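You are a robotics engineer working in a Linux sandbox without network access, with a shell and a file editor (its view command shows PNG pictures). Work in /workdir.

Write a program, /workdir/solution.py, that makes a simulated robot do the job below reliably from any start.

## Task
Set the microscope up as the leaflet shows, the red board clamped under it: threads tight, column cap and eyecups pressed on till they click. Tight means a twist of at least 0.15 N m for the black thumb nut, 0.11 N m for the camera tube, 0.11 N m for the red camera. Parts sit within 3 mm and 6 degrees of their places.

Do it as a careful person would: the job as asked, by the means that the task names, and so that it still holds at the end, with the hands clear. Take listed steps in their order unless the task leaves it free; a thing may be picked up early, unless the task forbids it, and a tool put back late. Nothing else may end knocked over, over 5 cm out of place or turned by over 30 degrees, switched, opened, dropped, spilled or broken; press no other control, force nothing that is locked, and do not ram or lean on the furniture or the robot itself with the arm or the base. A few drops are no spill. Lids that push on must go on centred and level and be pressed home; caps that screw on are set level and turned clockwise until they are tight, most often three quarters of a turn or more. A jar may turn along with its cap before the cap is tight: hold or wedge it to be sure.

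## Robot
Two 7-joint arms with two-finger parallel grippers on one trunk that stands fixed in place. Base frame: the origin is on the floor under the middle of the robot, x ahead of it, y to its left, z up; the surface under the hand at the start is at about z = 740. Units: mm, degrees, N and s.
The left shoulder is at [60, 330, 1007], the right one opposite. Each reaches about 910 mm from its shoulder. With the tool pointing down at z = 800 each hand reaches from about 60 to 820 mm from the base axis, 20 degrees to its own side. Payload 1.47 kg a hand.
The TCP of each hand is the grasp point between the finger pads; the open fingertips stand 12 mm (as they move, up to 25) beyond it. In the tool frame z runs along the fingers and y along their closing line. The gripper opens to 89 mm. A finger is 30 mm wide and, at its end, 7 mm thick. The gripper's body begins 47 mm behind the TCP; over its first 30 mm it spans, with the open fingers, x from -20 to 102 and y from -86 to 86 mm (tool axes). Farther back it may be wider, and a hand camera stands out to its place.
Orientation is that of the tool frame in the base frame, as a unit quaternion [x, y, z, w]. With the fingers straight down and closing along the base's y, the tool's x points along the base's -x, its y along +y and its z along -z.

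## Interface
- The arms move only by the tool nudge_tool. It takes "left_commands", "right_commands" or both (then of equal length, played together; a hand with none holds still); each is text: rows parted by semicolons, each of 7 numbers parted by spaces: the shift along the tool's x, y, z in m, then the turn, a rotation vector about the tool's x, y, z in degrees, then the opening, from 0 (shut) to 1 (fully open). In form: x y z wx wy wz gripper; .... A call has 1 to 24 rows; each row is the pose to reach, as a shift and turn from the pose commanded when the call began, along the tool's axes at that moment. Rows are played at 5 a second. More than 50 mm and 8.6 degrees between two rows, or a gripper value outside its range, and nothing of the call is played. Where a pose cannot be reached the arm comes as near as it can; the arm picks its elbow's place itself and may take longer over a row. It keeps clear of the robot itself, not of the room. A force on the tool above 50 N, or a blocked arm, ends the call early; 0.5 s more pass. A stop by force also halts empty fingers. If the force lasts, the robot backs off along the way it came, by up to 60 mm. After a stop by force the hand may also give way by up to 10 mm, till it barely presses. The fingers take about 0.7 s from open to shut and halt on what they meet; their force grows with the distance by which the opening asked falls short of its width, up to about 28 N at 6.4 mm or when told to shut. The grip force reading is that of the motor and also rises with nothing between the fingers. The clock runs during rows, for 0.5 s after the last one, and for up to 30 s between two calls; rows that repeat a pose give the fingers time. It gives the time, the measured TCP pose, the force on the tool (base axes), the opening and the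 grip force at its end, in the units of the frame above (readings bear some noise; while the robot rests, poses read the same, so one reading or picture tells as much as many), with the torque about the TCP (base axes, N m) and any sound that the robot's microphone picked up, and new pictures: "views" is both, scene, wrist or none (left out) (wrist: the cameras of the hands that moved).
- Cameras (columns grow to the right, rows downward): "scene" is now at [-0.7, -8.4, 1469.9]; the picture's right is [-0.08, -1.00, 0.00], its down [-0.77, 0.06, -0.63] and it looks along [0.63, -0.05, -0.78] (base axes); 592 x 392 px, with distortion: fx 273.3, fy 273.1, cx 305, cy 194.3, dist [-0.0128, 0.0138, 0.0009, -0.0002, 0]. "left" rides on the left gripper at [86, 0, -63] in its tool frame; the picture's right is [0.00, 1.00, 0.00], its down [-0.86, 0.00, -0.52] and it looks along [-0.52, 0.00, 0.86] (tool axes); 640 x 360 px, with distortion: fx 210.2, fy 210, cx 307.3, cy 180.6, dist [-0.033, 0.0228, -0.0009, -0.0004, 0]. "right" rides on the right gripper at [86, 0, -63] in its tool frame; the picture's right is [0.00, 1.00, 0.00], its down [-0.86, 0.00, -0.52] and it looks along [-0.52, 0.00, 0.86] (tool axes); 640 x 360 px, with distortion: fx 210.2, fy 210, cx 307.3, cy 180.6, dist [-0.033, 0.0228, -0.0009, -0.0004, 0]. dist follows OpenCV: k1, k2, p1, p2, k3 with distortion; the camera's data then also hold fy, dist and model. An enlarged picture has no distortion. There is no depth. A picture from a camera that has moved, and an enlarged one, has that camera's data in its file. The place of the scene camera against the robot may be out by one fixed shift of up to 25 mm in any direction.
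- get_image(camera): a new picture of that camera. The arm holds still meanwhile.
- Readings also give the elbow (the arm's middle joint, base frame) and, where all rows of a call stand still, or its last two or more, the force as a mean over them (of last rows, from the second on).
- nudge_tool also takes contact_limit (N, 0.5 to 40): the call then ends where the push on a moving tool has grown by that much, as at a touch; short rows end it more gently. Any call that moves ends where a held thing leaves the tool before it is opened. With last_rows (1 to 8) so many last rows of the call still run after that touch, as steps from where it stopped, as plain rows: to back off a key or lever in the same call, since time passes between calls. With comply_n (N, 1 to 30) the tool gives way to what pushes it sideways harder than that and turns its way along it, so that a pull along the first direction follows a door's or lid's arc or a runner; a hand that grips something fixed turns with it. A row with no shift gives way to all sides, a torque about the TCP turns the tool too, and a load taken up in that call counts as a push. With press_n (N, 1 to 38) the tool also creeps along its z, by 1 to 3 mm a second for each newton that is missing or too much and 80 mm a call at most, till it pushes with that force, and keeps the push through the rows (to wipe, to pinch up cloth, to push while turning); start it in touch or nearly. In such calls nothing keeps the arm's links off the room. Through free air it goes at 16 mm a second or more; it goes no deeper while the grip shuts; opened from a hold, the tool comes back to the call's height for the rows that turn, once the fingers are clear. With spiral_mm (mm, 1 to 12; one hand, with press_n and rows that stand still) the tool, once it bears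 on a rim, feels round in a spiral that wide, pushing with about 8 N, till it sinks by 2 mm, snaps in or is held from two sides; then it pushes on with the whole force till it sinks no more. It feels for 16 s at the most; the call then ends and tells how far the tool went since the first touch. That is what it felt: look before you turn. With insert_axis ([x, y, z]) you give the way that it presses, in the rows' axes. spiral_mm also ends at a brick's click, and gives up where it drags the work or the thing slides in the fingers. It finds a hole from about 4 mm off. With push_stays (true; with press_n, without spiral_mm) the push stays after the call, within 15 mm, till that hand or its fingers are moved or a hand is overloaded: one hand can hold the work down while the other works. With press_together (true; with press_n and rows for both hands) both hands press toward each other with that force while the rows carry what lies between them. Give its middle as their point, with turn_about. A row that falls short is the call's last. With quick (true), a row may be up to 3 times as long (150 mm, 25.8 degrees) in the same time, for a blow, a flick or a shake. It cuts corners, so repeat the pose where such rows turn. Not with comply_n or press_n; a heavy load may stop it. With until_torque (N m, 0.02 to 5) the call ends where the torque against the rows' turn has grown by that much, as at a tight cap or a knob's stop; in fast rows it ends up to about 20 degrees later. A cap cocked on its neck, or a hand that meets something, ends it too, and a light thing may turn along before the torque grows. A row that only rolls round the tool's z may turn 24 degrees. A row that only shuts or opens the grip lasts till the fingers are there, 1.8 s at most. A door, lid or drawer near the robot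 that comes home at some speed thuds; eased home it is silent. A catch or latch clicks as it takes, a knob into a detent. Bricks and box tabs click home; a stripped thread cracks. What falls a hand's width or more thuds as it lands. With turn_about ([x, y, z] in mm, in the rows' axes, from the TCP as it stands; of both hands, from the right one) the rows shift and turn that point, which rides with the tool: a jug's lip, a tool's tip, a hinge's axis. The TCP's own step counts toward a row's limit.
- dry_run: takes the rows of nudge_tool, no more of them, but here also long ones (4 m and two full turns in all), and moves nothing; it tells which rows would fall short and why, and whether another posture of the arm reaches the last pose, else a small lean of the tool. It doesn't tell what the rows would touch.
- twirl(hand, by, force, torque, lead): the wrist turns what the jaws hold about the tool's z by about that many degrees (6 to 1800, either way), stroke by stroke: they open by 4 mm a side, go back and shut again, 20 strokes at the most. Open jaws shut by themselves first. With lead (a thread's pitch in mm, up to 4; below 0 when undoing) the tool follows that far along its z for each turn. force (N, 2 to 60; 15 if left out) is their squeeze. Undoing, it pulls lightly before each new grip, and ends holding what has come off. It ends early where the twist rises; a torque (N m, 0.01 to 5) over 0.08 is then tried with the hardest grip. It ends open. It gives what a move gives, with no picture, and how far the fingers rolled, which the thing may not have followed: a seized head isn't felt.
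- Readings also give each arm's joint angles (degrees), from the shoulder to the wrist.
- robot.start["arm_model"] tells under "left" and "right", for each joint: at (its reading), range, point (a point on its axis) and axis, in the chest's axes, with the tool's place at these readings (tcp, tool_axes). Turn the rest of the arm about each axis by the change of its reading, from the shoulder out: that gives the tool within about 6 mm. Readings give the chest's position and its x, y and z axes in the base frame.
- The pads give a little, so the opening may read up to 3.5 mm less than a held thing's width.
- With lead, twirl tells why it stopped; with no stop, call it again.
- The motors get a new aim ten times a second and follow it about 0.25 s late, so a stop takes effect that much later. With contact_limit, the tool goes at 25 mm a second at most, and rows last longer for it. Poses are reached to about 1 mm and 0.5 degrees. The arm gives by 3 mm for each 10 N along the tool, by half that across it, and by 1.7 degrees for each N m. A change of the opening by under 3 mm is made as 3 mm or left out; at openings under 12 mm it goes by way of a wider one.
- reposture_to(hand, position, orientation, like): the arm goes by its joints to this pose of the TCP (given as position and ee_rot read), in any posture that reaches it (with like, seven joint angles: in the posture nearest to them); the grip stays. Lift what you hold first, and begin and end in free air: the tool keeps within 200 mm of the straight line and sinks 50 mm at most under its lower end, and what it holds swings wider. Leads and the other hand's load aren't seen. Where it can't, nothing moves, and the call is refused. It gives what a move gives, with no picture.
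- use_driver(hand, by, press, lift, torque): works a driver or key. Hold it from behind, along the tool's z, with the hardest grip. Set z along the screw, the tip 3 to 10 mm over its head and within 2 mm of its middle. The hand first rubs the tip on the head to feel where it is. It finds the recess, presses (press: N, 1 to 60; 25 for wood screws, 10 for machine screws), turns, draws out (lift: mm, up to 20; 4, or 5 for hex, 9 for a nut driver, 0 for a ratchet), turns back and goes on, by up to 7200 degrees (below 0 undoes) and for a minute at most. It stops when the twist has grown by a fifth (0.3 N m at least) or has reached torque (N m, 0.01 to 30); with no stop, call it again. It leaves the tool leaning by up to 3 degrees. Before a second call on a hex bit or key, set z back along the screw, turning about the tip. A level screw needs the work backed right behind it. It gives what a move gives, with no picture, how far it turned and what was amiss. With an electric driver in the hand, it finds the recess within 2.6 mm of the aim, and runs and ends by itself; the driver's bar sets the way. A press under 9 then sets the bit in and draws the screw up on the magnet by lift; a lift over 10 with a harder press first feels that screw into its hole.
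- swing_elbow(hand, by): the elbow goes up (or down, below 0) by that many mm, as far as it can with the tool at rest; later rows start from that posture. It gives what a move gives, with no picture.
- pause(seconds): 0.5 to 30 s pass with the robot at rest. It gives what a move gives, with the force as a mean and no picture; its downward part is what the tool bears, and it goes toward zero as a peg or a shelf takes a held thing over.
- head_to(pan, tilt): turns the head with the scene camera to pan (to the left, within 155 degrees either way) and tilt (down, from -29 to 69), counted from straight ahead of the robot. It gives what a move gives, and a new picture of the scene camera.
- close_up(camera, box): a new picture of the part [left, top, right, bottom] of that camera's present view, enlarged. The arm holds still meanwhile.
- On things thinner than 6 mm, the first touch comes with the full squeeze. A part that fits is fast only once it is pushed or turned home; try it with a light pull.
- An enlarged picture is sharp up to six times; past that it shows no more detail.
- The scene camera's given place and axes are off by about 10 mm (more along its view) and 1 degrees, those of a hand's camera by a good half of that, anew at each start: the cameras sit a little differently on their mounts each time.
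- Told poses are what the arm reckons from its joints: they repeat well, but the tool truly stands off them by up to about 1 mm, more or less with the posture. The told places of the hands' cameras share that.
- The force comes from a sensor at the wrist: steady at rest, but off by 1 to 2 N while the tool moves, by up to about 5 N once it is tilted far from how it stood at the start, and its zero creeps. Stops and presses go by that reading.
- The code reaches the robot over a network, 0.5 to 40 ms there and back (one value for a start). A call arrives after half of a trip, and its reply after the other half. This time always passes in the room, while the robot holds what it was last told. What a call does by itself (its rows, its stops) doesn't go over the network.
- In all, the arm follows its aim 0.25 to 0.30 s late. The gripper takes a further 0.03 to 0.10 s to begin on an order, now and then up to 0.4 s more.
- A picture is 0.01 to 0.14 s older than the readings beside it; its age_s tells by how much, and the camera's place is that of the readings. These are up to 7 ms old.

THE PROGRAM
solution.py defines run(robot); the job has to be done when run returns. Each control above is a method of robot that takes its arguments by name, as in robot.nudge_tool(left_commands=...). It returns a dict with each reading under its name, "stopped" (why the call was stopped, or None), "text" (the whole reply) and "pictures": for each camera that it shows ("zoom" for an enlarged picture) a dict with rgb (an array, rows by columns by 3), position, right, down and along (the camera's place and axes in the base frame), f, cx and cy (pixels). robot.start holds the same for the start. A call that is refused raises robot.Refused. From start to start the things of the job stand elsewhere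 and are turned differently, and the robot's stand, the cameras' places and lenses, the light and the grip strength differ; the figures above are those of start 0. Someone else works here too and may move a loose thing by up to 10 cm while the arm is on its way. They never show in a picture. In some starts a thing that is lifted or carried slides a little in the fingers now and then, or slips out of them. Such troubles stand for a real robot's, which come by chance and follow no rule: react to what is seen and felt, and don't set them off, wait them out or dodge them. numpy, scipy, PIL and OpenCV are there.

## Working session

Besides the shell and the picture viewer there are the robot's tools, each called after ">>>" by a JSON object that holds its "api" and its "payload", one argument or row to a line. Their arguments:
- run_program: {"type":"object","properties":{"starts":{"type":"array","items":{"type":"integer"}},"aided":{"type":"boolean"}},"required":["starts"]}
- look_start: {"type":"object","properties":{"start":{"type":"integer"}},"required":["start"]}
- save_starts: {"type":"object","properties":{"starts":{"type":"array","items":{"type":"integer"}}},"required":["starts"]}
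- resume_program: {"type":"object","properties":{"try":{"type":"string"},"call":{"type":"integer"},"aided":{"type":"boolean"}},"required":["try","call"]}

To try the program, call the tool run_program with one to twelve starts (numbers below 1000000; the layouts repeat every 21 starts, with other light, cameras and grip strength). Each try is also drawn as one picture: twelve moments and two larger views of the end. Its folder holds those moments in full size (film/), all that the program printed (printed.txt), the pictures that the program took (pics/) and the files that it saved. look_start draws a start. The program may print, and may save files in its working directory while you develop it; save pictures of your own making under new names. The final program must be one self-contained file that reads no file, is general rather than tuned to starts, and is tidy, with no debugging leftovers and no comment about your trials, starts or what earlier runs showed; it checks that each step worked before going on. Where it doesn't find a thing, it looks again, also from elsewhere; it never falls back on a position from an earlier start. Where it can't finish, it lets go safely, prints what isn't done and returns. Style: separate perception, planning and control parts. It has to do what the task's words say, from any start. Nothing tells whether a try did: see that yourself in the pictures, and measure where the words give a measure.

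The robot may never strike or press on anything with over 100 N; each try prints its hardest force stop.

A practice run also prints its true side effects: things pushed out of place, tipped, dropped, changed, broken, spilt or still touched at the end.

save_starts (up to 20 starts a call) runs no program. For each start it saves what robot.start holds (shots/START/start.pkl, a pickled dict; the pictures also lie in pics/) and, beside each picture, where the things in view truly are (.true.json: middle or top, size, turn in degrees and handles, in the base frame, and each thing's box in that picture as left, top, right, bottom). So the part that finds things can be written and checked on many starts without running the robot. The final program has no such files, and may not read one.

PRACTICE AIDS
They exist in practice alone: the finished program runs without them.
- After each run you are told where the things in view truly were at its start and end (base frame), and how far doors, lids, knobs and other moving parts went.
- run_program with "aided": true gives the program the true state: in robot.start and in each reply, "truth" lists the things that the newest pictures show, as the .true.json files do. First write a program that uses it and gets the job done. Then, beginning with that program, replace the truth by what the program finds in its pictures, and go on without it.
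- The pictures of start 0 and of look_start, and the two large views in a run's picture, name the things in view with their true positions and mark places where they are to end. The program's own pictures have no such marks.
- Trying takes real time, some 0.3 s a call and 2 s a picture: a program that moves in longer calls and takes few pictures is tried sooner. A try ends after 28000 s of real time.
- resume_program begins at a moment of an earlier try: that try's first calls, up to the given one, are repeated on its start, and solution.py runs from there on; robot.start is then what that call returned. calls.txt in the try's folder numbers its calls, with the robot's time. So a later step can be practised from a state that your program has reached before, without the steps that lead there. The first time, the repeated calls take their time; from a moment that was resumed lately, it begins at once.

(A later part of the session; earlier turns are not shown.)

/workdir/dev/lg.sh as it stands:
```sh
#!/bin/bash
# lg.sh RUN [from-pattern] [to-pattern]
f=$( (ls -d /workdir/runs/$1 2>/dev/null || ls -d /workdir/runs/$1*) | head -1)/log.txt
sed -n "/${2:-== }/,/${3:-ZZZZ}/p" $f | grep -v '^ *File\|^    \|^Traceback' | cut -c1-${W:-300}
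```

>>> {"api": "run_program", "payload": {
  "starts": [98,99,100,101,102,103,105,106,107,108,110,111]
}}

```text
start 98: the program ran to its end; ended at 2126 s after 1044 calls; force stops 0; side effects: none; picture: runs/035_start98/film.png
truly, at the start (base frame, mm): blue board holder middle [652.0, -165.0, 757.0], turned -90.0 degrees; red logic board middle [568.0, -163.0, 755.0], turned -94.0 degrees; toe clamp middle [563.0, -243.0, 757.0], turned -94.0 degrees; toe clamp middle [558.0, -310.0, 757.0], turned -94.0 degrees; height sleeve middle [836.0, 111.0, 795.0], turned -14.0 degrees; focus arm middle [710.0, 370.0, 770.0], turned 129.0 degrees; zoom body middle [857.0, 256.0, 794.0], turned 126.0 degrees; binocular head middle [446.0, 109.0, 785.0], turned -9.0 degrees; eyepiece middle [469.0, 454.0, 764.0], turned 46.0 degrees; eyepiece middle [641.0, 253.0, 764.0], turned -152.0 degrees; spot lamp middle [806.0, -91.0, 787.0], turned -124.0 degrees; spot lamp middle [734.0, -229.0, 787.0], turned 94.0 degrees; black thumb nut middle [492.0, -28.0, 746.0], turned -95.0 degrees; black thumb nut middle [784.0, -278.0, 746.0], turned 13.0 degrees; column cap middle [745.0, -131.0, 748.0], turned -27.0 degrees; rubber eyecup middle [461.0, -278.0, 753.0], turned 52.0 degrees
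truly, at the end (base frame, mm): blue board holder middle [602.0, 60.0, 777.0], turned -90.0 degrees; red logic board middle [602.0, 60.0, 776.0], turned -91.0 degrees; toe clamp middle [602.0, 103.0, 780.0], turned 90.0 degrees; toe clamp middle [602.0, 16.0, 780.0], turned 90.0 degrees; height sleeve middle [699.0, 60.0, 825.0], turned -1.0 degrees; focus arm middle [645.0, 60.0, 909.0], turned -90.0 degrees; zoom body middle [609.0, 61.0, 915.0], turned -91.0 degrees; binocular head middle [587.0, 61.0, 993.0], turned -92.0 degrees; eyepiece middle [549.0, 93.0, 1033.0], turned 101.0 degrees; eyepiece middle [547.0, 31.0, 1033.0], turned -19.0 degrees; spot lamp middle [602.0, 144.0, 807.0], turned -90.0 degrees; spot lamp middle [602.0, -23.0, 807.0], turned 90.0 degrees; black thumb nut middle [602.0, 104.0, 791.0], turned -60.0 degrees; black thumb nut middle [602.0, 16.0, 791.0], turned 105.0 degrees; column cap middle [699.0, 60.0, 953.0], turned 0.0 degrees; rubber eyecup middle [536.0, 94.0, 1055.0], turned -69.0 degrees
414 right nut: turned with 0.24 N m
460 left nut: turned with 0.24 N m
530 zoom: it is not where it was
569 zoom: the fingers did not get hold of it
608 zoom: the fingers did not get hold of it
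915 tube: turned with 0.18 N m
982 camera: turned with 0.21 N m
1030 The microscope is set up.
1044 calls 1044 placed 19 real 4344s

start 99: the program ran to its end; ended at 2183 s after 1044 calls; force stops 0; side effects: none; picture: runs/035_start99/film.png
truly, at the start (base frame, mm): blue board holder middle [667.0, -243.0, 757.0], turned -84.0 degrees; red logic board middle [535.0, -244.0, 755.0], turned -80.0 degrees; toe clamp middle [548.0, -323.0, 757.0], turned -80.0 degrees; toe clamp middle [560.0, -389.0, 757.0], turned -80.0 degrees; height sleeve middle [884.0, 8.0, 795.0], turned 139.0 degrees; focus arm middle [721.0, 386.0, 776.0], turned 40.0 degrees; zoom body middle [743.0, 166.0, 794.0], turned -174.0 degrees; binocular head middle [449.0, 240.0, 785.0], turned 153.0 degrees; eyepiece middle [855.0, 242.0, 764.0], turned -45.0 degrees; eyepiece middle [498.0, 422.0, 764.0], turned -118.0 degrees; spot lamp middle [771.0, -340.0, 787.0], turned 173.0 degrees; spot lamp middle [779.0, -259.0, 787.0], turned -51.0 degrees; black thumb nut middle [474.0, 69.0, 746.0], turned -68.0 degrees; black thumb nut middle [511.0, -559.0, 746.0], turned -20.0 degrees; column cap middle [721.0, -437.0, 748.0], turned -63.0 degrees; rubber eyecup middle [436.0, -54.0, 747.0], turned 107.0 degrees
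truly, at the end (base frame, mm): blue board holder middle [602.0, -39.0, 777.0], turned -90.0 degrees; red logic board middle [602.0, -39.0, 776.0], turned -91.0 degrees; toe clamp middle [603.0, 5.0, 780.0], turned 89.0 degrees; toe clamp middle [601.0, -83.0, 780.0], turned 91.0 degrees; height sleeve middle [699.0, -40.0, 825.0], turned 0.0 degrees; focus arm middle [645.0, -40.0, 909.0], turned -90.0 degrees; zoom body middle [609.0, -40.0, 915.0], turned -90.0 degrees; binocular head middle [449.0, 240.0, 785.0], turned 153.0 degrees; eyepiece middle [855.0, 242.0, 764.0], turned -45.0 degrees; eyepiece middle [498.0, 422.0, 764.0], turned -118.0 degrees; spot lamp middle [472.0, -121.0, 787.0], turned 30.0 degrees; spot lamp middle [779.0, -259.0, 787.0], turned -51.0 degrees; black thumb nut middle [602.0, 5.0, 791.0], turned -154.0 degrees; black thumb nut middle [602.0, -83.0, 791.0], turned 167.0 degrees; column cap middle [699.0, -40.0, 953.0], turned 0.0 degrees; rubber eyecup middle [436.0, -54.0, 747.0], turned 107.0 degrees
387 right nut: turned with 0.19 N m
434 left nut: turned with 0.18 N m
636 head: no grasp holds up to a close look
695 head: no grasp holds up to a close look
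752 head: no grasp holds up to a close look
809 head: no grasp holds up to a close look
868 head: no grasp holds up to a close look
924 head: no grasp holds up to a close look
981 head: no grasp holds up to a close look
1040 head: no grasp holds up to a close look
1044 Stopped: no grasp holds up to a close look.
1044 Not done: head; left eyepiece; right eyepiece; left eyecup; right eyecup; tube; camera; left lamp; right lamp
1044 calls 1044 placed 10 real 3750s

start 100: the program ran to its end; ended at 1752 s after 892 calls; force stops 0; side effects: none; picture: runs/035_start100/film.png
truly, at the start (base frame, mm): blue board holder middle [788.0, -361.0, 757.0], turned -168.0 degrees; red logic board middle [552.0, -345.0, 755.0], turned -90.0 degrees; toe clamp middle [552.0, -425.0, 757.0], turned -90.0 degrees; toe clamp middle [552.0, -492.0, 757.0], turned -90.0 degrees; height sleeve middle [478.0, -119.0, 795.0], turned -14.0 degrees; focus arm middle [829.0, 211.0, 774.0], turned -94.0 degrees; zoom body middle [701.0, 38.0, 794.0], turned -113.0 degrees; binocular head middle [475.0, 56.0, 791.0], turned 171.0 degrees; eyepiece middle [548.0, 321.0, 764.0], turned -42.0 degrees; eyepiece middle [495.0, 197.0, 764.0], turned -145.0 degrees; spot lamp middle [804.0, -442.0, 787.0], turned 163.0 degrees; spot lamp middle [662.0, -570.0, 787.0], turned -53.0 degrees; black thumb nut middle [439.0, -346.0, 747.0], turned 135.0 degrees; black thumb nut middle [439.0, -624.0, 746.0], turned 179.0 degrees; column cap middle [436.0, -454.0, 752.0], turned -84.0 degrees; rubber eyecup middle [792.0, -267.0, 747.0], turned 7.0 degrees
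truly, at the end (base frame, mm): blue board holder middle [602.0, -140.0, 777.0], turned -90.0 degrees; red logic board middle [602.0, -140.0, 776.0], turned -90.0 degrees; toe clamp middle [603.0, -97.0, 780.0], turned -89.0 degrees; toe clamp middle [601.0, -184.0, 780.0], turned -91.0 degrees; height sleeve middle [699.0, -140.0, 825.0], turned 180.0 degrees; focus arm middle [645.0, -140.0, 909.0], turned -90.0 degrees; zoom body middle [609.0, -140.0, 915.0], turned -91.0 degrees; binocular head middle [588.0, -139.0, 993.0], turned -92.0 degrees; eyepiece middle [550.0, -107.0, 1033.0], turned -51.0 degrees; eyepiece middle [547.0, -169.0, 1033.0], turned -51.0 degrees; spot lamp middle [602.0, -56.0, 807.0], turned -90.0 degrees; spot lamp middle [602.0, -224.0, 807.0], turned 90.0 degrees; black thumb nut middle [602.0, -96.0, 791.0], turned -138.0 degrees; black thumb nut middle [602.0, -184.0, 791.0], turned 0.0 degrees; column cap middle [699.0, -140.0, 953.0], turned -180.0 degrees; rubber eyecup middle [537.0, -106.0, 1055.0], turned 170.0 degrees
391 right nut: turned with 0.20 N m
436 left nut: turned with 0.19 N m
763 tube: turned with 0.17 N m
831 camera: turned with 0.17 N m
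878 The microscope is set up.
892 calls 892 placed 19 real 3778s

start 101: the program ran to its end; ended at 1785 s after 899 calls; force stops 0; side effects: none; picture: runs/035_start101/film.png
truly, at the start (base frame, mm): blue board holder middle [683.0, -212.0, 757.0], turned -41.0 degrees; red logic board middle [552.0, -145.0, 755.0], turned -90.0 degrees; toe clamp middle [552.0, -225.0, 757.0], turned -90.0 degrees; toe clamp middle [552.0, -292.0, 757.0], turned -90.0 degrees; height sleeve middle [839.0, 275.0, 795.0], turned -102.0 degrees; focus arm middle [762.0, 496.0, 770.0], turned 133.0 degrees; zoom body middle [668.0, 247.0, 794.0], turned -108.0 degrees; binocular head middle [452.0, 407.0, 785.0], turned 6.0 degrees; eyepiece middle [775.0, 320.0, 764.0], turned 175.0 degrees; eyepiece middle [596.0, 531.0, 764.0], turned -83.0 degrees; spot lamp middle [792.0, 12.0, 787.0], turned -148.0 degrees; spot lamp middle [799.0, -238.0, 787.0], turned -48.0 degrees; black thumb nut middle [500.0, 75.0, 746.0], turned 95.0 degrees; black thumb nut middle [596.0, -110.0, 747.0], turned -74.0 degrees; column cap middle [794.0, -375.0, 748.0], turned -62.0 degrees; rubber eyecup middle [462.0, -191.0, 753.0], turned 77.0 degrees
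truly, at the end (base frame, mm): blue board holder middle [602.0, 60.0, 777.0], turned 90.0 degrees; red logic board middle [602.0, 60.0, 776.0], turned -90.0 degrees; toe clamp middle [602.0, 104.0, 780.0], turned 89.0 degrees; toe clamp middle [602.0, 17.0, 780.0], turned 89.0 degrees; height sleeve middle [699.0, 60.0, 825.0], turned -90.0 degrees; focus arm middle [645.0, 60.0, 909.0], turned -90.0 degrees; zoom body middle [609.0, 61.0, 915.0], turned -91.0 degrees; binocular head middle [587.0, 61.0, 993.0], turned -92.0 degrees; eyepiece middle [547.0, 32.0, 1033.0], turned -27.0 degrees; eyepiece middle [549.0, 94.0, 1033.0], turned 3.0 degrees; spot lamp middle [602.0, 144.0, 807.0], turned -90.0 degrees; spot lamp middle [602.0, -24.0, 807.0], turned 90.0 degrees; black thumb nut middle [602.0, 104.0, 791.0], turned -60.0 degrees; black thumb nut middle [602.0, 16.0, 791.0], turned -118.0 degrees; column cap middle [699.0, 60.0, 953.0], turned 0.0 degrees; rubber eyecup middle [537.0, 94.0, 1055.0], turned 81.0 degrees
382 right nut: turned with 0.18 N m
410 left nut: turned with 0.23 N m
770 tube: turned with 0.19 N m
838 camera: turned with 0.19 N m
885 The microscope is set up.
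899 calls 899 placed 19 real 3838s

start 102: the program ran to its end; ended at 1944 s after 965 calls; force stops 0; side effects: none; picture: runs/035_start102/film.png
truly, at the start (base frame, mm): blue board holder middle [656.0, -198.0, 757.0], turned -87.0 degrees; red logic board middle [551.0, -161.0, 755.0], turned -96.0 degrees; toe clamp middle [542.0, -241.0, 757.0], turned -96.0 degrees; toe clamp middle [534.0, -307.0, 757.0], turned -96.0 degrees; height sleeve middle [919.0, 167.0, 795.0], turned -149.0 degrees; focus arm middle [703.0, 452.0, 780.0], turned -90.0 degrees; zoom body middle [706.0, 337.0, 794.0], turned 15.0 degrees; binocular head middle [548.0, 322.0, 791.0], turned 11.0 degrees; eyepiece middle [487.0, 47.0, 764.0], turned 74.0 degrees; eyepiece middle [482.0, 435.0, 764.0], turned -100.0 degrees; spot lamp middle [808.0, -21.0, 787.0], turned -115.0 degrees; spot lamp middle [819.0, -301.0, 787.0], turned 24.0 degrees; black thumb nut middle [492.0, 123.0, 746.0], turned 79.0 degrees; black thumb nut middle [733.0, -167.0, 746.0], turned -179.0 degrees; column cap middle [474.0, -486.0, 748.0], turned 55.0 degrees; rubber eyecup middle [460.0, -166.0, 753.0], turned -121.0 degrees
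truly, at the end (base frame, mm): blue board holder middle [602.0, 60.0, 777.0], turned -90.0 degrees; red logic board middle [602.0, 60.0, 776.0], turned -90.0 degrees; toe clamp middle [601.0, 105.0, 780.0], turned 90.0 degrees; toe clamp middle [602.0, 17.0, 780.0], turned 91.0 degrees; height sleeve middle [699.0, 60.0, 825.0], turned 91.0 degrees; focus arm middle [645.0, 60.0, 909.0], turned -90.0 degrees; zoom body middle [609.0, 61.0, 915.0], turned -91.0 degrees; binocular head middle [588.0, 61.0, 993.0], turned -92.0 degrees; eyepiece middle [547.0, 32.0, 1033.0], turned -88.0 degrees; eyepiece middle [550.0, 94.0, 1033.0], turned 33.0 degrees; spot lamp middle [602.0, 143.0, 807.0], turned -90.0 degrees; spot lamp middle [602.0, -24.0, 807.0], turned 90.0 degrees; black thumb nut middle [602.0, 104.0, 791.0], turned 95.0 degrees; black thumb nut middle [602.0, 16.0, 791.0], turned 149.0 degrees; column cap middle [699.0, 60.0, 953.0], turned -180.0 degrees; rubber eyecup middle [535.0, 32.0, 1055.0], turned 141.0 degrees
405 right nut: turned with 0.27 N m
439 left nut: turned with 0.23 N m
834 tube: turned with 0.17 N m
905 camera: turned with 0.20 N m
951 The microscope is set up.
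965 calls 965 placed 19 real 4256s

start 103: the program ran to its end; ended at 2080 s after 1056 calls; force stops 0; side effects: none; picture: runs/035_start103/film.png
truly, at the start (base frame, mm): blue board holder middle [699.0, -293.0, 757.0], turned -180.0 degrees; red logic board middle [547.0, -284.0, 755.0], turned -91.0 degrees; toe clamp middle [546.0, -364.0, 757.0], turned -91.0 degrees; toe clamp middle [545.0, -431.0, 757.0], turned -91.0 degrees; height sleeve middle [450.0, 287.0, 795.0], turned -61.0 degrees; focus arm middle [798.0, 322.0, 771.0], turned 51.0 degrees; zoom body middle [703.0, 180.0, 794.0], turned -63.0 degrees; binocular head middle [449.0, 49.0, 785.0], turned -88.0 degrees; eyepiece middle [606.0, 454.0, 764.0], turned 10.0 degrees; eyepiece middle [513.0, 366.0, 764.0], turned 147.0 degrees; spot lamp middle [815.0, -140.0, 787.0], turned 36.0 degrees; spot lamp middle [764.0, -367.0, 787.0], turned 140.0 degrees; black thumb nut middle [416.0, -100.0, 746.0], turned 3.0 degrees; black thumb nut middle [589.0, -391.0, 749.0], turned 163.0 degrees; column cap middle [693.0, -423.0, 748.0], turned 67.0 degrees; rubber eyecup middle [488.0, -92.0, 747.0], turned 48.0 degrees
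truly, at the end (base frame, mm): blue board holder middle [602.0, -40.0, 777.0], turned -90.0 degrees; red logic board middle [603.0, -40.0, 776.0], turned -91.0 degrees; toe clamp middle [603.0, 4.0, 780.0], turned 91.0 degrees; toe clamp middle [602.0, -84.0, 780.0], turned -94.0 degrees; height sleeve middle [699.0, -39.0, 825.0], turned 90.0 degrees; focus arm middle [645.0, -40.0, 909.0], turned -90.0 degrees; zoom body middle [609.0, -40.0, 915.0], turned -90.0 degrees; binocular head middle [588.0, -40.0, 993.0], turned -91.0 degrees; eyepiece middle [549.0, -8.0, 1033.0], turned 142.0 degrees; eyepiece middle [548.0, -70.0, 1033.0], turned 149.0 degrees; spot lamp middle [602.0, 43.0, 807.0], turned -90.0 degrees; spot lamp middle [602.0, -123.0, 807.0], turned 90.0 degrees; black thumb nut middle [602.0, 4.0, 791.0], turned 47.0 degrees; black thumb nut middle [602.0, -84.0, 791.0], turned -139.0 degrees; column cap middle [699.0, -40.0, 953.0], turned 90.0 degrees; rubber eyecup middle [536.0, -8.0, 1055.0], turned 107.0 degrees
397 right nut: turned with 0.23 N m
449 left nut: turned with 0.19 N m
696 left eyecup: it does not sit in its place
732 left eyecup: it is not where it was
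915 tube: turned with 0.19 N m
987 camera: turned with 0.18 N m
1042 The microscope is set up.
1056 calls 1056 placed 19 real 4294s

start 105: the program ran to its end; ended at 1885 s after 903 calls; force stops 0; side effects: none; picture: runs/035_start105/film.png
truly, at the start (base frame, mm): blue board holder middle [656.0, -306.0, 757.0], turned -91.0 degrees; red logic board middle [552.0, -295.0, 755.0], turned -90.0 degrees; toe clamp middle [552.0, -375.0, 757.0], turned -90.0 degrees; toe clamp middle [552.0, -442.0, 757.0], turned -90.0 degrees; height sleeve middle [465.0, 262.0, 795.0], turned 3.0 degrees; focus arm middle [771.0, 369.0, 774.0], turned 81.0 degrees; zoom body middle [820.0, 143.0, 794.0], turned -128.0 degrees; binocular head middle [458.0, 147.0, 785.0], turned 8.0 degrees; eyepiece middle [463.0, 372.0, 764.0], turned 115.0 degrees; eyepiece middle [453.0, -24.0, 764.0], turned 3.0 degrees; spot lamp middle [700.0, -414.0, 787.0], turned -12.0 degrees; spot lamp middle [781.0, -247.0, 787.0], turned -15.0 degrees; black thumb nut middle [814.0, -65.0, 746.0], turned -76.0 degrees; black thumb nut middle [498.0, -590.0, 746.0], turned 148.0 degrees; column cap middle [426.0, -233.0, 748.0], turned -29.0 degrees; rubber eyecup middle [578.0, -616.0, 747.0], turned 32.0 degrees
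truly, at the end (base frame, mm): blue board holder middle [602.0, -89.0, 777.0], turned -90.0 degrees; red logic board middle [603.0, -89.0, 776.0], turned -90.0 degrees; toe clamp middle [603.0, -46.0, 780.0], turned 90.0 degrees; toe clamp middle [601.0, -133.0, 780.0], turned -87.0 degrees; height sleeve middle [699.0, -90.0, 825.0], turned -90.0 degrees; focus arm middle [645.0, -89.0, 909.0], turned -90.0 degrees; zoom body middle [609.0, -89.0, 915.0], turned -91.0 degrees; binocular head middle [588.0, -89.0, 993.0], turned -92.0 degrees; eyepiece middle [549.0, -57.0, 1033.0], turned -131.0 degrees; eyepiece middle [547.0, -119.0, 1033.0], turned -51.0 degrees; spot lamp middle [603.0, -173.0, 807.0], turned 90.0 degrees; spot lamp middle [603.0, -7.0, 807.0], turned -90.0 degrees; black thumb nut middle [602.0, -45.0, 791.0], turned -71.0 degrees; black thumb nut middle [602.0, -133.0, 791.0], turned -34.0 degrees; column cap middle [699.0, -90.0, 953.0], turned 180.0 degrees; rubber eyecup middle [534.0, -118.0, 1055.0], turned 129.0 degrees
386 right nut: turned with 0.23 N m
425 left nut: turned with 0.23 N m
771 tube: turned with 0.17 N m
842 camera: turned with 0.20 N m
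889 The microscope is set up.
903 calls 903 placed 19 real 3926s

start 106: the program ran to its end; ended at 1721 s after 880 calls; force stops 0; side effects: none; picture: runs/035_start106/film.png
truly, at the start (base frame, mm): blue board holder middle [643.0, -396.0, 757.0], turned 98.0 degrees; red logic board middle [542.0, -252.0, 755.0], turned -91.0 degrees; toe clamp middle [541.0, -332.0, 757.0], turned -91.0 degrees; toe clamp middle [540.0, -399.0, 757.0], turned -91.0 degrees; height sleeve middle [895.0, 180.0, 795.0], turned 159.0 degrees; focus arm middle [706.0, 392.0, 777.0], turned 71.0 degrees; zoom body middle [694.0, 234.0, 794.0], turned 2.0 degrees; binocular head middle [472.0, 65.0, 785.0], turned 0.0 degrees; eyepiece middle [479.0, 453.0, 764.0], turned 7.0 degrees; eyepiece middle [649.0, 147.0, 764.0], turned -34.0 degrees; spot lamp middle [683.0, -535.0, 787.0], turned 14.0 degrees; spot lamp middle [725.0, -294.0, 787.0], turned -32.0 degrees; black thumb nut middle [453.0, -28.0, 746.0], turned -55.0 degrees; black thumb nut middle [631.0, -208.0, 746.0], turned 43.0 degrees; column cap middle [501.0, -113.0, 748.0], turned -153.0 degrees; rubber eyecup middle [467.0, -255.0, 753.0], turned 91.0 degrees
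truly, at the end (base frame, mm): blue board holder middle [602.0, -40.0, 777.0], turned 90.0 degrees; red logic board middle [602.0, -40.0, 776.0], turned -90.0 degrees; toe clamp middle [602.0, 4.0, 780.0], turned 89.0 degrees; toe clamp middle [601.0, -83.0, 780.0], turned 92.0 degrees; height sleeve middle [699.0, -39.0, 825.0], turned -180.0 degrees; focus arm middle [645.0, -40.0, 909.0], turned -90.0 degrees; zoom body middle [609.0, -39.0, 915.0], turned -91.0 degrees; binocular head middle [588.0, -39.0, 993.0], turned -92.0 degrees; eyepiece middle [550.0, -6.0, 1033.0], turned 89.0 degrees; eyepiece middle [547.0, -68.0, 1033.0], turned 6.0 degrees; spot lamp middle [602.0, -123.0, 807.0], turned 90.0 degrees; spot lamp middle [602.0, 44.0, 807.0], turned -90.0 degrees; black thumb nut middle [601.0, 4.0, 791.0], turned -54.0 degrees; black thumb nut middle [602.0, -84.0, 791.0], turned 134.0 degrees; column cap middle [699.0, -40.0, 953.0], turned 90.0 degrees; rubber eyecup middle [537.0, -6.0, 1055.0], turned 37.0 degrees
370 right nut: turned with 0.24 N m
409 left nut: turned with 0.24 N m
751 tube: turned with 0.17 N m
820 camera: turned with 0.20 N m
866 The microscope is set up.
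880 calls 880 placed 19 real 3760s

start 107: the program ran to its end; ended at 2005 s after 1007 calls; force stops 0; side effects: none; picture: runs/035_start107/film.png
truly, at the start (base frame, mm): blue board holder middle [674.0, -278.0, 757.0], turned -94.0 degrees; red logic board middle [551.0, -235.0, 755.0], turned -86.0 degrees; toe clamp middle [556.0, -315.0, 757.0], turned -86.0 degrees; toe clamp middle [561.0, -382.0, 757.0], turned -86.0 degrees; height sleeve middle [778.0, 52.0, 795.0], turned -73.0 degrees; focus arm middle [805.0, 246.0, 778.0], turned -13.0 degrees; zoom body middle [565.0, 347.0, 794.0], turned 59.0 degrees; binocular head middle [461.0, 166.0, 791.0], turned 91.0 degrees; eyepiece middle [719.0, 421.0, 764.0], turned -67.0 degrees; eyepiece middle [486.0, 84.0, 764.0], turned -172.0 degrees; spot lamp middle [661.0, -416.0, 787.0], turned 69.0 degrees; spot lamp middle [833.0, -246.0, 787.0], turned -89.0 degrees; black thumb nut middle [508.0, -527.0, 746.0], turned 90.0 degrees; black thumb nut middle [477.0, -5.0, 746.0], turned -38.0 degrees; column cap middle [438.0, -294.0, 752.0], turned 0.0 degrees; rubber eyecup middle [452.0, -124.0, 747.0], turned -32.0 degrees
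truly, at the end (base frame, mm): blue board holder middle [602.0, -40.0, 777.0], turned -90.0 degrees; red logic board middle [603.0, -39.0, 776.0], turned -90.0 degrees; toe clamp middle [602.0, 4.0, 780.0], turned 90.0 degrees; toe clamp middle [601.0, -83.0, 780.0], turned -90.0 degrees; height sleeve middle [699.0, -40.0, 825.0], turned 0.0 degrees; focus arm middle [645.0, -39.0, 909.0], turned -90.0 degrees; zoom body middle [609.0, -39.0, 915.0], turned -91.0 degrees; binocular head middle [588.0, -39.0, 993.0], turned -91.0 degrees; eyepiece middle [549.0, -8.0, 1033.0], turned -164.0 degrees; eyepiece middle [548.0, -70.0, 1033.0], turned -50.0 degrees; spot lamp middle [602.0, -123.0, 807.0], turned 90.0 degrees; spot lamp middle [602.0, 44.0, 807.0], turned -90.0 degrees; black thumb nut middle [602.0, -84.0, 791.0], turned -162.0 degrees; black thumb nut middle [602.0, 4.0, 791.0], turned -57.0 degrees; column cap middle [699.0, -40.0, 953.0], turned 180.0 degrees; rubber eyecup middle [536.0, -7.0, 1055.0], turned -139.0 degrees
104 right clamp: the fingers did not get hold of it
399 right nut: turned with 0.23 N m
445 left nut: turned with 0.19 N m
623 left eyepiece: it slipped out of the fingers
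828 tube: turned with 0.18 N m
897 camera: turned with 0.20 N m
917 left lamp: it has slid too far in the fingers
993 The microscope is set up.
1007 calls 1007 placed 19 real 4022s

start 108: the program ran to its end; ended at 2129 s after 1045 calls; force stops 0; side effects: none; picture: runs/035_start108/film.png
truly, at the start (base frame, mm): blue board holder middle [664.0, -289.0, 757.0], turned 93.0 degrees; red logic board middle [543.0, -279.0, 755.0], turned -91.0 degrees; toe clamp middle [542.0, -359.0, 757.0], turned -91.0 degrees; toe clamp middle [541.0, -426.0, 757.0], turned -91.0 degrees; height sleeve middle [829.0, -50.0, 795.0], turned -96.0 degrees; focus arm middle [767.0, 360.0, 776.0], turned -154.0 degrees; zoom body middle [807.0, 111.0, 794.0], turned -121.0 degrees; binocular head middle [582.0, 142.0, 791.0], turned -90.0 degrees; eyepiece middle [527.0, 351.0, 764.0], turned 125.0 degrees; eyepiece middle [466.0, 31.0, 764.0], turned 20.0 degrees; spot lamp middle [625.0, -517.0, 787.0], turned 112.0 degrees; spot lamp middle [689.0, -449.0, 787.0], turned 176.0 degrees; black thumb nut middle [748.0, -421.0, 746.0], turned -15.0 degrees; black thumb nut middle [776.0, -151.0, 746.0], turned 100.0 degrees; column cap middle [489.0, -458.0, 754.0], turned -56.0 degrees; rubber eyecup middle [767.0, -275.0, 747.0], turned 138.0 degrees
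truly, at the end (base frame, mm): blue board holder middle [602.0, -89.0, 777.0], turned 90.0 degrees; red logic board middle [602.0, -89.0, 776.0], turned -90.0 degrees; toe clamp middle [603.0, -45.0, 780.0], turned -91.0 degrees; toe clamp middle [602.0, -134.0, 780.0], turned -92.0 degrees; height sleeve middle [699.0, -89.0, 825.0], turned 180.0 degrees; focus arm middle [645.0, -89.0, 909.0], turned -90.0 degrees; zoom body middle [609.0, -89.0, 915.0], turned -91.0 degrees; binocular head middle [588.0, -88.0, 993.0], turned -92.0 degrees; eyepiece middle [550.0, -56.0, 1033.0], turned 138.0 degrees; eyepiece middle [547.0, -118.0, 1033.0], turned 128.0 degrees; spot lamp middle [602.0, -174.0, 807.0], turned 90.0 degrees; spot lamp middle [602.0, -6.0, 807.0], turned -90.0 degrees; black thumb nut middle [602.0, -133.0, 791.0], turned 130.0 degrees; black thumb nut middle [602.0, -46.0, 791.0], turned 121.0 degrees; column cap middle [699.0, -90.0, 953.0], turned 90.0 degrees; rubber eyecup middle [534.0, -117.0, 1055.0], turned -10.0 degrees
369 right nut: turned with 0.24 N m
414 left nut: turned with 0.20 N m
520 arm: the fingers did not get hold of it
680 right eyepiece: it slipped out of the fingers
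712 right eyepiece: it is not found, or no hand can take it
911 tube: turned with 0.18 N m
984 camera: turned with 0.18 N m
1031 The microscope is set up.
1045 calls 1045 placed 19 real 4188s

start 110: the program ran to its end; ended at 2083 s after 983 calls; force stops 0; side effects: none; picture: runs/035_start110/film.png
truly, at the start (base frame, mm): blue board holder middle [725.0, -346.0, 757.0], turned 0.0 degrees; red logic board middle [552.0, -145.0, 755.0], turned -90.0 degrees; toe clamp middle [552.0, -225.0, 757.0], turned -90.0 degrees; toe clamp middle [552.0, -292.0, 757.0], turned -90.0 degrees; height sleeve middle [892.0, 304.0, 795.0], turned -135.0 degrees; focus arm middle [825.0, 484.0, 776.0], turned -122.0 degrees; zoom body middle [708.0, 327.0, 794.0], turned 105.0 degrees; binocular head middle [538.0, 270.0, 791.0], turned -18.0 degrees; eyepiece middle [411.0, 343.0, 764.0], turned 30.0 degrees; eyepiece middle [448.0, 455.0, 764.0], turned -108.0 degrees; spot lamp middle [664.0, -179.0, 787.0], turned 174.0 degrees; spot lamp middle [726.0, -268.0, 787.0], turned 81.0 degrees; black thumb nut middle [442.0, -358.0, 750.0], turned 27.0 degrees; black thumb nut middle [844.0, -24.0, 746.0], turned -34.0 degrees; column cap middle [416.0, -309.0, 748.0], turned 176.0 degrees; rubber eyecup middle [438.0, -19.0, 747.0], turned 168.0 degrees
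truly, at the end (base frame, mm): blue board holder middle [602.0, 61.0, 777.0], turned 90.0 degrees; red logic board middle [602.0, 61.0, 776.0], turned -90.0 degrees; toe clamp middle [602.0, 103.0, 780.0], turned 89.0 degrees; toe clamp middle [601.0, 17.0, 780.0], turned 93.0 degrees; height sleeve middle [699.0, 60.0, 825.0], turned 180.0 degrees; focus arm middle [645.0, 60.0, 909.0], turned -90.0 degrees; zoom body middle [609.0, 60.0, 915.0], turned -91.0 degrees; binocular head middle [588.0, 61.0, 993.0], turned -92.0 degrees; eyepiece middle [548.0, 32.0, 1033.0], turned 32.0 degrees; eyepiece middle [550.0, 94.0, 1033.0], turned 23.0 degrees; spot lamp middle [602.0, 144.0, 807.0], turned -90.0 degrees; spot lamp middle [602.0, -23.0, 807.0], turned 90.0 degrees; black thumb nut middle [602.0, 17.0, 791.0], turned -114.0 degrees; black thumb nut middle [602.0, 104.0, 791.0], turned 142.0 degrees; column cap middle [699.0, 60.0, 953.0], turned 0.0 degrees; rubber eyecup middle [537.0, 94.0, 1055.0], turned -13.0 degrees
379 right nut: turned with 0.25 N m
420 left nut: turned with 0.23 N m
649 right eyepiece: it slipped out of the fingers
850 tube: turned with 0.18 N m
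922 camera: turned with 0.17 N m
969 The microscope is set up.
983 calls 983 placed 19 real 4502s

start 111: the program ran to its end; ended at 1825 s after 911 calls; force stops 0; side effects: none; picture: runs/035_start111/film.png
truly, at the start (base frame, mm): blue board holder middle [645.0, -261.0, 757.0], turned -92.0 degrees; red logic board middle [526.0, -242.0, 755.0], turned -87.0 degrees; toe clamp middle [531.0, -321.0, 757.0], turned -87.0 degrees; toe clamp middle [534.0, -388.0, 757.0], turned -87.0 degrees; height sleeve middle [705.0, 124.0, 795.0], turned -29.0 degrees; focus arm middle [733.0, 351.0, 776.0], turned -152.0 degrees; zoom body middle [460.0, 64.0, 794.0], turned -73.0 degrees; binocular head middle [553.0, 186.0, 791.0], turned -92.0 degrees; eyepiece middle [490.0, 324.0, 764.0], turned -8.0 degrees; eyepiece middle [438.0, 312.0, 764.0], turned 139.0 degrees; spot lamp middle [778.0, -176.0, 787.0], turned 89.0 degrees; spot lamp middle [810.0, -8.0, 787.0], turned 74.0 degrees; black thumb nut middle [467.0, -148.0, 746.0], turned -95.0 degrees; black thumb nut middle [525.0, -468.0, 752.0], turned -103.0 degrees; column cap middle [673.0, -373.0, 748.0], turned 82.0 degrees; rubber eyecup middle [491.0, -71.0, 747.0], turned -46.0 degrees
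truly, at the end (base frame, mm): blue board holder middle [602.0, -40.0, 777.0], turned -90.0 degrees; red logic board middle [602.0, -41.0, 776.0], turned -90.0 degrees; toe clamp middle [603.0, 4.0, 780.0], turned 89.0 degrees; toe clamp middle [602.0, -83.0, 780.0], turned -90.0 degrees; height sleeve middle [699.0, -40.0, 825.0], turned -90.0 degrees; focus arm middle [645.0, -40.0, 909.0], turned -90.0 degrees; zoom body middle [609.0, -40.0, 915.0], turned -91.0 degrees; binocular head middle [587.0, -39.0, 993.0], turned -92.0 degrees; eyepiece middle [549.0, -7.0, 1033.0], turned -51.0 degrees; eyepiece middle [547.0, -69.0, 1033.0], turned -105.0 degrees; spot lamp middle [602.0, -124.0, 807.0], turned 90.0 degrees; spot lamp middle [602.0, 44.0, 807.0], turned -90.0 degrees; black thumb nut middle [602.0, 4.0, 791.0], turned 1.0 degrees; black thumb nut middle [602.0, -84.0, 791.0], turned -118.0 degrees; column cap middle [699.0, -40.0, 953.0], turned 0.0 degrees; rubber eyecup middle [536.0, -6.0, 1055.0], turned 128.0 degrees
372 right nut: turned with 0.25 N m
420 left nut: turned with 0.19 N m
783 tube: turned with 0.18 N m
852 camera: turned with 0.19 N m
897 The microscope is set up.
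911 calls 911 placed 19 real 3750s
```

```bash
cd /workdir/dev; W=170 ./lg.sh 035_start99 "== head" | head -90
```

```text
== head  call 611  real 2836s
 plan 3.3s head left w54 g27/2.0 (467,219,750 l44 r44 o68)>(599,-39,949 l28 r220 o61)
  #612 t1212 nudge l3 p(336.6 417.0 998.3) F(-0.7 0.1 0.1) T(0.02 -0.09 0.00) w88.9 g0  
  #613 t1213 nudge l3 p(373.9 354.1 938.1) F(-0.9 0.0 0.2) T(0.04 -0.09 0.05) w88.9 g0  
  #614 t1214 nudge l2 p(399.0 312.2 896.2) F(-0.6 0.3 0.1) T(-0.01 -0.06 0.03) w88.9 g0  
  #615 t1215 swing l1 p(399.0 312.4 896.4) F(-0.5 -0.1 0.2) T(0.05 -0.05 0.03) w88.9 g0 {'by': 80} 
 refit head True (448.6 240.5 786.3) tilt 35.3 d (-0.6 1.0 -0.2) a1.4 q(0.60 0.42 0.59 0.53 0.43 0.60 0.60 0.59 0.46) shot 110
 plan 11.3s head right w54 g7/0.3 (467,221,750 l36 r1 o68)>(648,-264,740 l7 r242 o68)
  #617 t1227 nudge l8 p(298.8 480.4 1059.6) F(-0.9 0.1 0.5) T(0.00 -0.13 -0.04) w88.9 g0  
  #618 t1228 repos l1 p(300.0 480.2 1060.5) F(-1.2 0.0 0.3) T(-0.01 -0.19 -0.03) w88.9 g0  
  #619 t1233 nudge r24 p(356.0 237.2 901.8) F(0.1 -0.2 -0.7) T(0.06 -0.06 0.01) w88.9 g0  
 refit head True (446.6 239.0 786.5) tilt 35.5 d (-1.9 -1.5 0.2) a2.2 q(0.36 0.31 0.31 0.31 0.32 0.31 0.31 0.32 0.34) shot 111
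 plan 1.5s head left w54 g27/1.4 (464,218,750 l44 r45 o68)>(599,-39,949 l28 r220 o61)
  #621 t1241 nudge r24 p(299.2 -480.7 1059.1) F(0.2 0.0 -0.7) T(0.01 0.03 0.03) w88.9 g0  
  #622 t1242 repos r1 p(300.0 -480.0 1060.2) F(0.1 -0.1 -0.6) T(0.03 0.04 0.02) w88.9 g0  
  #623 t1243 nudge l3 p(336.0 415.6 997.2) F(-1.0 0.7 0.1) T(-0.06 -0.15 0.01) w88.9 g0  
  #624 t1244 nudge l3 p(372.8 353.1 933.9) F(-0.7 0.0 0.4) T(0.04 -0.08 0.03) w88.9 g0  
  #625 t1245 nudge l2 p(397.8 309.9 891.6) F(-0.4 0.2 0.2) T(0.03 -0.04 0.01) w88.9 g0  
 refit head True (448.3 240.6 786.4) tilt 35.2 d (1.7 1.6 -0.1) a2.1 q(0.38 0.32 0.32 0.33 0.32 0.32 0.32 0.38 0.45) shot 112
 plan 22.5s head right w54 g7/0.3 (467,221,750 l36 r1 o68)>(648,-264,740 l7 r242 o68)
  #627 t1259 nudge l8 p(300.1 479.7 1060.0) F(-0.7 0.1 0.6) T(0.00 -0.12 -0.03) w88.9 g0  
  #628 t1260 repos l1 p(300.0 479.9 1060.0) F(-0.8 0.0 0.5) T(0.02 -0.15 -0.04) w88.9 g0  
  #629 t1265 nudge r24 p(354.8 237.5 900.3) F(0.1 0.3 -0.7) T(-0.01 -0.03 -0.04) w88.9 g0  
 refit head True (447.3 239.5 786.4) tilt 36.4 d (-1.1 -1.1 -0.0) a2.3 q(0.37 0.37 0.37 0.32 0.32 0.34 0.32 0.32 0.33) shot 113
 plan 1.6s head left w54 g27/2.5 (466,218,750 l44 r42 o68)>(599,-39,949 l28 r220 o61)
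  #631 t1273 nudge r24 p(298.9 -481.1 1061.2) F(0.2 0.1 -0.6) T(0.00 0.04 0.01) w88.9 g0  
  #632 t1274 repos r1 p(300.1 -480.6 1060.0) F(0.0 0.2 -0.8) T(0.00 0.01 0.02) w88.9 g0  
  #633 t1275 nudge l3 p(335.0 418.6 999.3) F(-0.5 0.3 0.6) T(0.00 -0.07 -0.02) w88.9 g0  
  #634 t1276 nudge l3 p(370.7 357.6 938.2) F(-0.8 0.0 0.9) T(0.07 -0.07 0.03) w88.9 g0  
  #635 t1277 nudge l2 p(394.8 317.1 897.8) F(-0.2 -0.1 0.2) T(0.04 -0.02 -0.02) w88.9 g0  
 refit head True (448.7 241.2 786.4) tilt 35.4 d (1.4 1.7 0.0) a2.5 q(0.39 0.34 0.34 0.35 0.33 0.33 0.34 0.33 0.50) shot 114
 !! TROUBLE no grasp holds up to a close look
  #637 t1279 nudge l1 p(394.9 317.4 898.0) F(-0.3 -0.1 0.2) T(0.05 -0.03 0.00) w88.9 g0  
  #638 t1282 nudge l6 p(382.8 350.2 933.9) F(-0.4 -0.4 0.1) T(0.07 -0.05 0.03) w88.9 g0 {'contact_limit': 15} 
  #639 t1284 nudge l8 p(301.1 480.1 1059.0) F(-0.9 0.1 0.5) T(-0.01 -0.15 -0.04) w88.9 g0  
  #640 t1285 repos l1 p(300.1 480.0 1059.1) F(-1.2 0.0 0.5) T(-0.01 -0.19 -0.03) w88.9 g0  
  #641 t1291 nudge l24 p(405.2 601.3 1053.9) F(-1.1 0.1 0.4) T(-0.02 -0.18 -0.04) w88.9 g0  
  #642 t1296 nudge l16 p(475.9 679.5 1051.0) F(-1.0 0.2 0.3) T(-0.04 -0.16 -0.03) w88.9 g0  
  #644 t1301 nudge l24 p(475.7 536.2 1050.3) F(-1.0 0.1 0.7) T(-0.02 -0.15 -0.04) w88.9 g0  
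  #645 t1306 nudge l24 p(475.8 394.5 1050.2) F(-0.9 0.6 0.2) T(-0.10 -0.13 -0.02) w88.9 g0  
  #646 t1308 nudge l4 p(476.8 369.6 1050.1) F(-0.8 0.3 0.3) T(-0.06 -0.13 -0.04) w88.9 g0  
  #648 t1310 nudge l6 p(476.6 161.0 1050.2) F(-1.2 0.0 0.3) T(-0.02 -0.19 -0.03) w88.9 g0  
  #650 t1312 nudge l5 p(645.5 161.0 1048.8) F(-0.8 0.3 0.3) T(-0.04 -0.13 -0.04) w88.9 g0  
  #652 t1315 nudge l6 p(645.3 367.7 1049.6) F(-0.8 0.3 0.3) T(-0.02 -0.14 -0.03) w88.9 g0  
  #654 t1319 nudge l14 p(298.9 481.0 1059.4) F(-1.0 0.1 0.6) T(0.00 -0.16 -0.03) w88.9 g0  
  #655 t1320 repos l1 p(300.6 479.4 1059.6) F(-1.2 0.1 0.6) T(-0.01 -0.20 -0.02) w88.9 g0  
  #656 t1325 nudge r24 p(405.7 -585.0 1054.3) F(0.0 0.2 -0.5) T(-0.01 0.01 0.03) w88.9 g0  
  #657 t1329 nudge r16 p(476.7 -653.7 1050.6) F(-0.2 0.3 -0.8) T(-0.01 0.00 0.02) w88.9 g0  
  #659 t1334 nudge r24 p(476.2 -518.3 1050.5) F(-0.1 0.3 -0.6) T(-0.01 -0.02 0.02) w88.9 g0  
  #660 t1340 nudge r24 p(475.5 -382.4 1050.7) F(0.1 -0.1 -0.7) T(0.05 0.03 0.02) w88.9 g0  
  #661 t1341 nudge r4 p(475.2 -359.3 1050.1) F(-0.2 0.4 -0.7) T(-0.02 -0.02 0.02) w88.9 g0  
  #663 t1343 nudge r5 p(476.0 -190.7 1050.5) F(0.4 -0.2 -0.7) T(0.06 0.06 0.03) w88.9 g0  
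  #665 t1344 nudge r5 p(644.7 -189.1 1049.2) F(0.0 0.0 -0.6) T(0.06 -0.01 0.02) w88.9 g0  
  #667 t1346 nudge r5 p(644.8 -360.1 1050.5) F(0.3 0.6 -0.6) T(-0.01 0.06 -0.01) w88.9 g0  
  #669 t1349 nudge r14 p(299.5 -479.2 1060.0) F(0.2 0.1 -0.5) T(0.02 0.05 0.03) w88.9 g0  
  #670 t1350 repos r1 p(300.0 -480.0 1060.2) F(0.0 0.4 -0.2) T(-0.01 0.01 0.02) w88.9 g0  
 stand True base (602.3 -39.3 740.3 0.2 -0.1 0.1) q(0.48) shot 124
 survey 4s True 24 leaflet(949 -333 870) t0; tray(517 -342 748) t0; rest(637 356 750) t0; nest(541 190 752) t0; tube(441 76 754) t90; eyecup(493 16 747) t0; eyecup(437 -5
 mounts ['(-1.34 5.28 -8.19 -0.01 -0.29 0.91)', '(1.57 -3.97 4.30 0.24 -0.49 -0.01)']
 plan 1.3s head left w54 g27/1.4 (467,219,749 l43 r46 o68)>(599,-39,950 l28 r220 o61)
  #671 t1358 nudge l3 p(342.5 406.7 988.2) F(-0.7 0.0 0.4) T(0.03 -0.10 0.00) w88.9 g0  
  #672 t1359 nudge l2 p(371.8 358.1 940.7) F(-0.7 0.2 0.2) T(-0.01 -0.09 0.01) w88.9 g0  
  #673 t1360 nudge l2 p(400.6 309.0 893.4) F(-0.6 0.6 0.1) T(-0.04 -0.07 0.01) w88.9 g0  
 refit head True (448.5 240.1 786.2) tilt 35.3 d (-0.8 0.7 -0.0) a1.5 q(0.40 0.58 0.58 0.43 0.43 0.58 0.42 0.43 0.48) shot 135
 plan 19.1s head right w54 g7/0.3 (467,220,749 l36 r1 o68)>(648,-264,740 l7 r242 o68)
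  #675 t1373 nudge l7 p(300.4 479.3 1060.3) F(-0.6 0.4 0.8) T(-0.05 -0.12 -0.02) w88.9 g0  
  #676 t1374 repos l1 p(300.4 479.6 1060.1) F(-1.0 0.0 0.2) T(0.00 -0.16 -0.04) w88.9 g0  
  #677 t1379 nudge r24 p(352.0 237.4 903.7) F(-0.1 0.2 -1.0) T(0.01 -0.07 -0.03) w88.9 g0  
 refit head True (446.8 239.0 786.4) tilt 35.3 d (-1.8 -1.1 0.2) a1.9 q(0.35 0.36 0.34 0.33 0.31 0.33 0.33 0.36 0.37) shot 136
 plan 3.7s head left w54 g27/1.4 (464,218,750 l44 r44 o68)>(599,-39,950 l28 r220 o61)
  #679 t1387 nudge r24 p(299.3 -480.1 1060.9) F(0.0 0.5 -0.9) T(-0.04 0.03 0.03) w88.9 g0  
  #680 t1388 repos r1 p(300.3 -480.3 1059.5) F(-0.1 0.1 -1.0) T(0.01 0.00 0.02) w88.9 g0  
  #681 t1390 nudge l3 p(336.7 415.9 997.6) F(-0.7 0.2 0.5) T(-0.01 -0.10 0.01) w88.9 g0  
  #682 t1391 nudge l3 p(374.0 352.7 934.7) F(-0.5 0.5 -0.1) T(-0.06 -0.07 0.00) w88.9 g0  
  #683 t1392 nudge l2 p(398.5 310.3 892.4) F(-0.6 -0.1 -0.5) T(-0.04 -0.09 0.06) w88.9 g0  
 refit head True (448.2 240.2 786.4) tilt 35.3 d (1.4 1.2 -0.0) a1.8 q(0.39 0.35 0.35 0.34 0.39 0.35 0.35 0.35 0.47) shot 137
 plan 18.9s head right w54 g7/0.3 (467,220,750 l36 r1 o68)>(648,-264,740 l7 r242 o68)
  #685 t1405 nudge l8 p(299.2 479.7 1060.1) F(-1.0 0.0 0.0) T(0.00 -0.15 -0.02) w88.9 g0  
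  #686 t1406 repos l1 p(300.6 480.0 1059.9) F(-0.8 0.1 0.2) T(-0.02 -0.14 -0.02) w88.9 g0  
  #687 t1411 nudge r24 p(353.4 237.0 901.2) F(0.6 0.3 -0.4) T(0.00 0.04 -0.06) w88.9 g0  
 refit head True (447.1 239.0 786.3) tilt 35.5 d (-1.1 -1.2 -0.1) a1.8 q(0.42 0.35 0.36 0.35 0.35 0.35 0.37 0.35 0.34) shot 138
 plan 2.7s head left w54 g27/1.4 (465,218,750 l44 r44 o68)>(599,-39,950 l28 r220 o61)
  #689 t1419 nudge r24 p(300.0 -480.2 1057.5) F(0.4 0.4 -0.6) T(-0.02 0.09 0.02) w88.9 g0  
  #690 t1420 repos r1 p(299.8 -480.6 1060.1) F(0.1 0.3 0.1) T(-0.02 0.03 0.03) w88.9 g0  
  #691 t1421 nudge l3 p(336.9 415.5 997.0) F(-0.2 -0.1 0.0) T(0.01 -0.05 -0.02) w88.9 g0  
  #692 t1422 nudge l3 p(373.6 352.6 934.4) F(-0.1 0.2 0.4) T(0.01 0.00 -0.02) w88.9 g0  
  #693 t1424 nudge l2 p(397.7 310.5 892.3) F(-0.7 0.4 0.2) T(-0.01 -0.07 0.04) w88.9 g0  
  #694 t1425 swing l1 p(397.6 310.6 892.3) F(-0.3 0.1 0.1) T(0.00 -0.03 0.00) w88.9 g0 {'by': 80} 
 refit head True (448.2 240.5 786.3) tilt 35.4 d (1.1 1.5 0.0) a2.1 q(0.44 0.37 0.44 0.43 0.37 0.43 0.43 0.36 0.46) shot 139
 !! TROUBLE no grasp holds up to a close look
```

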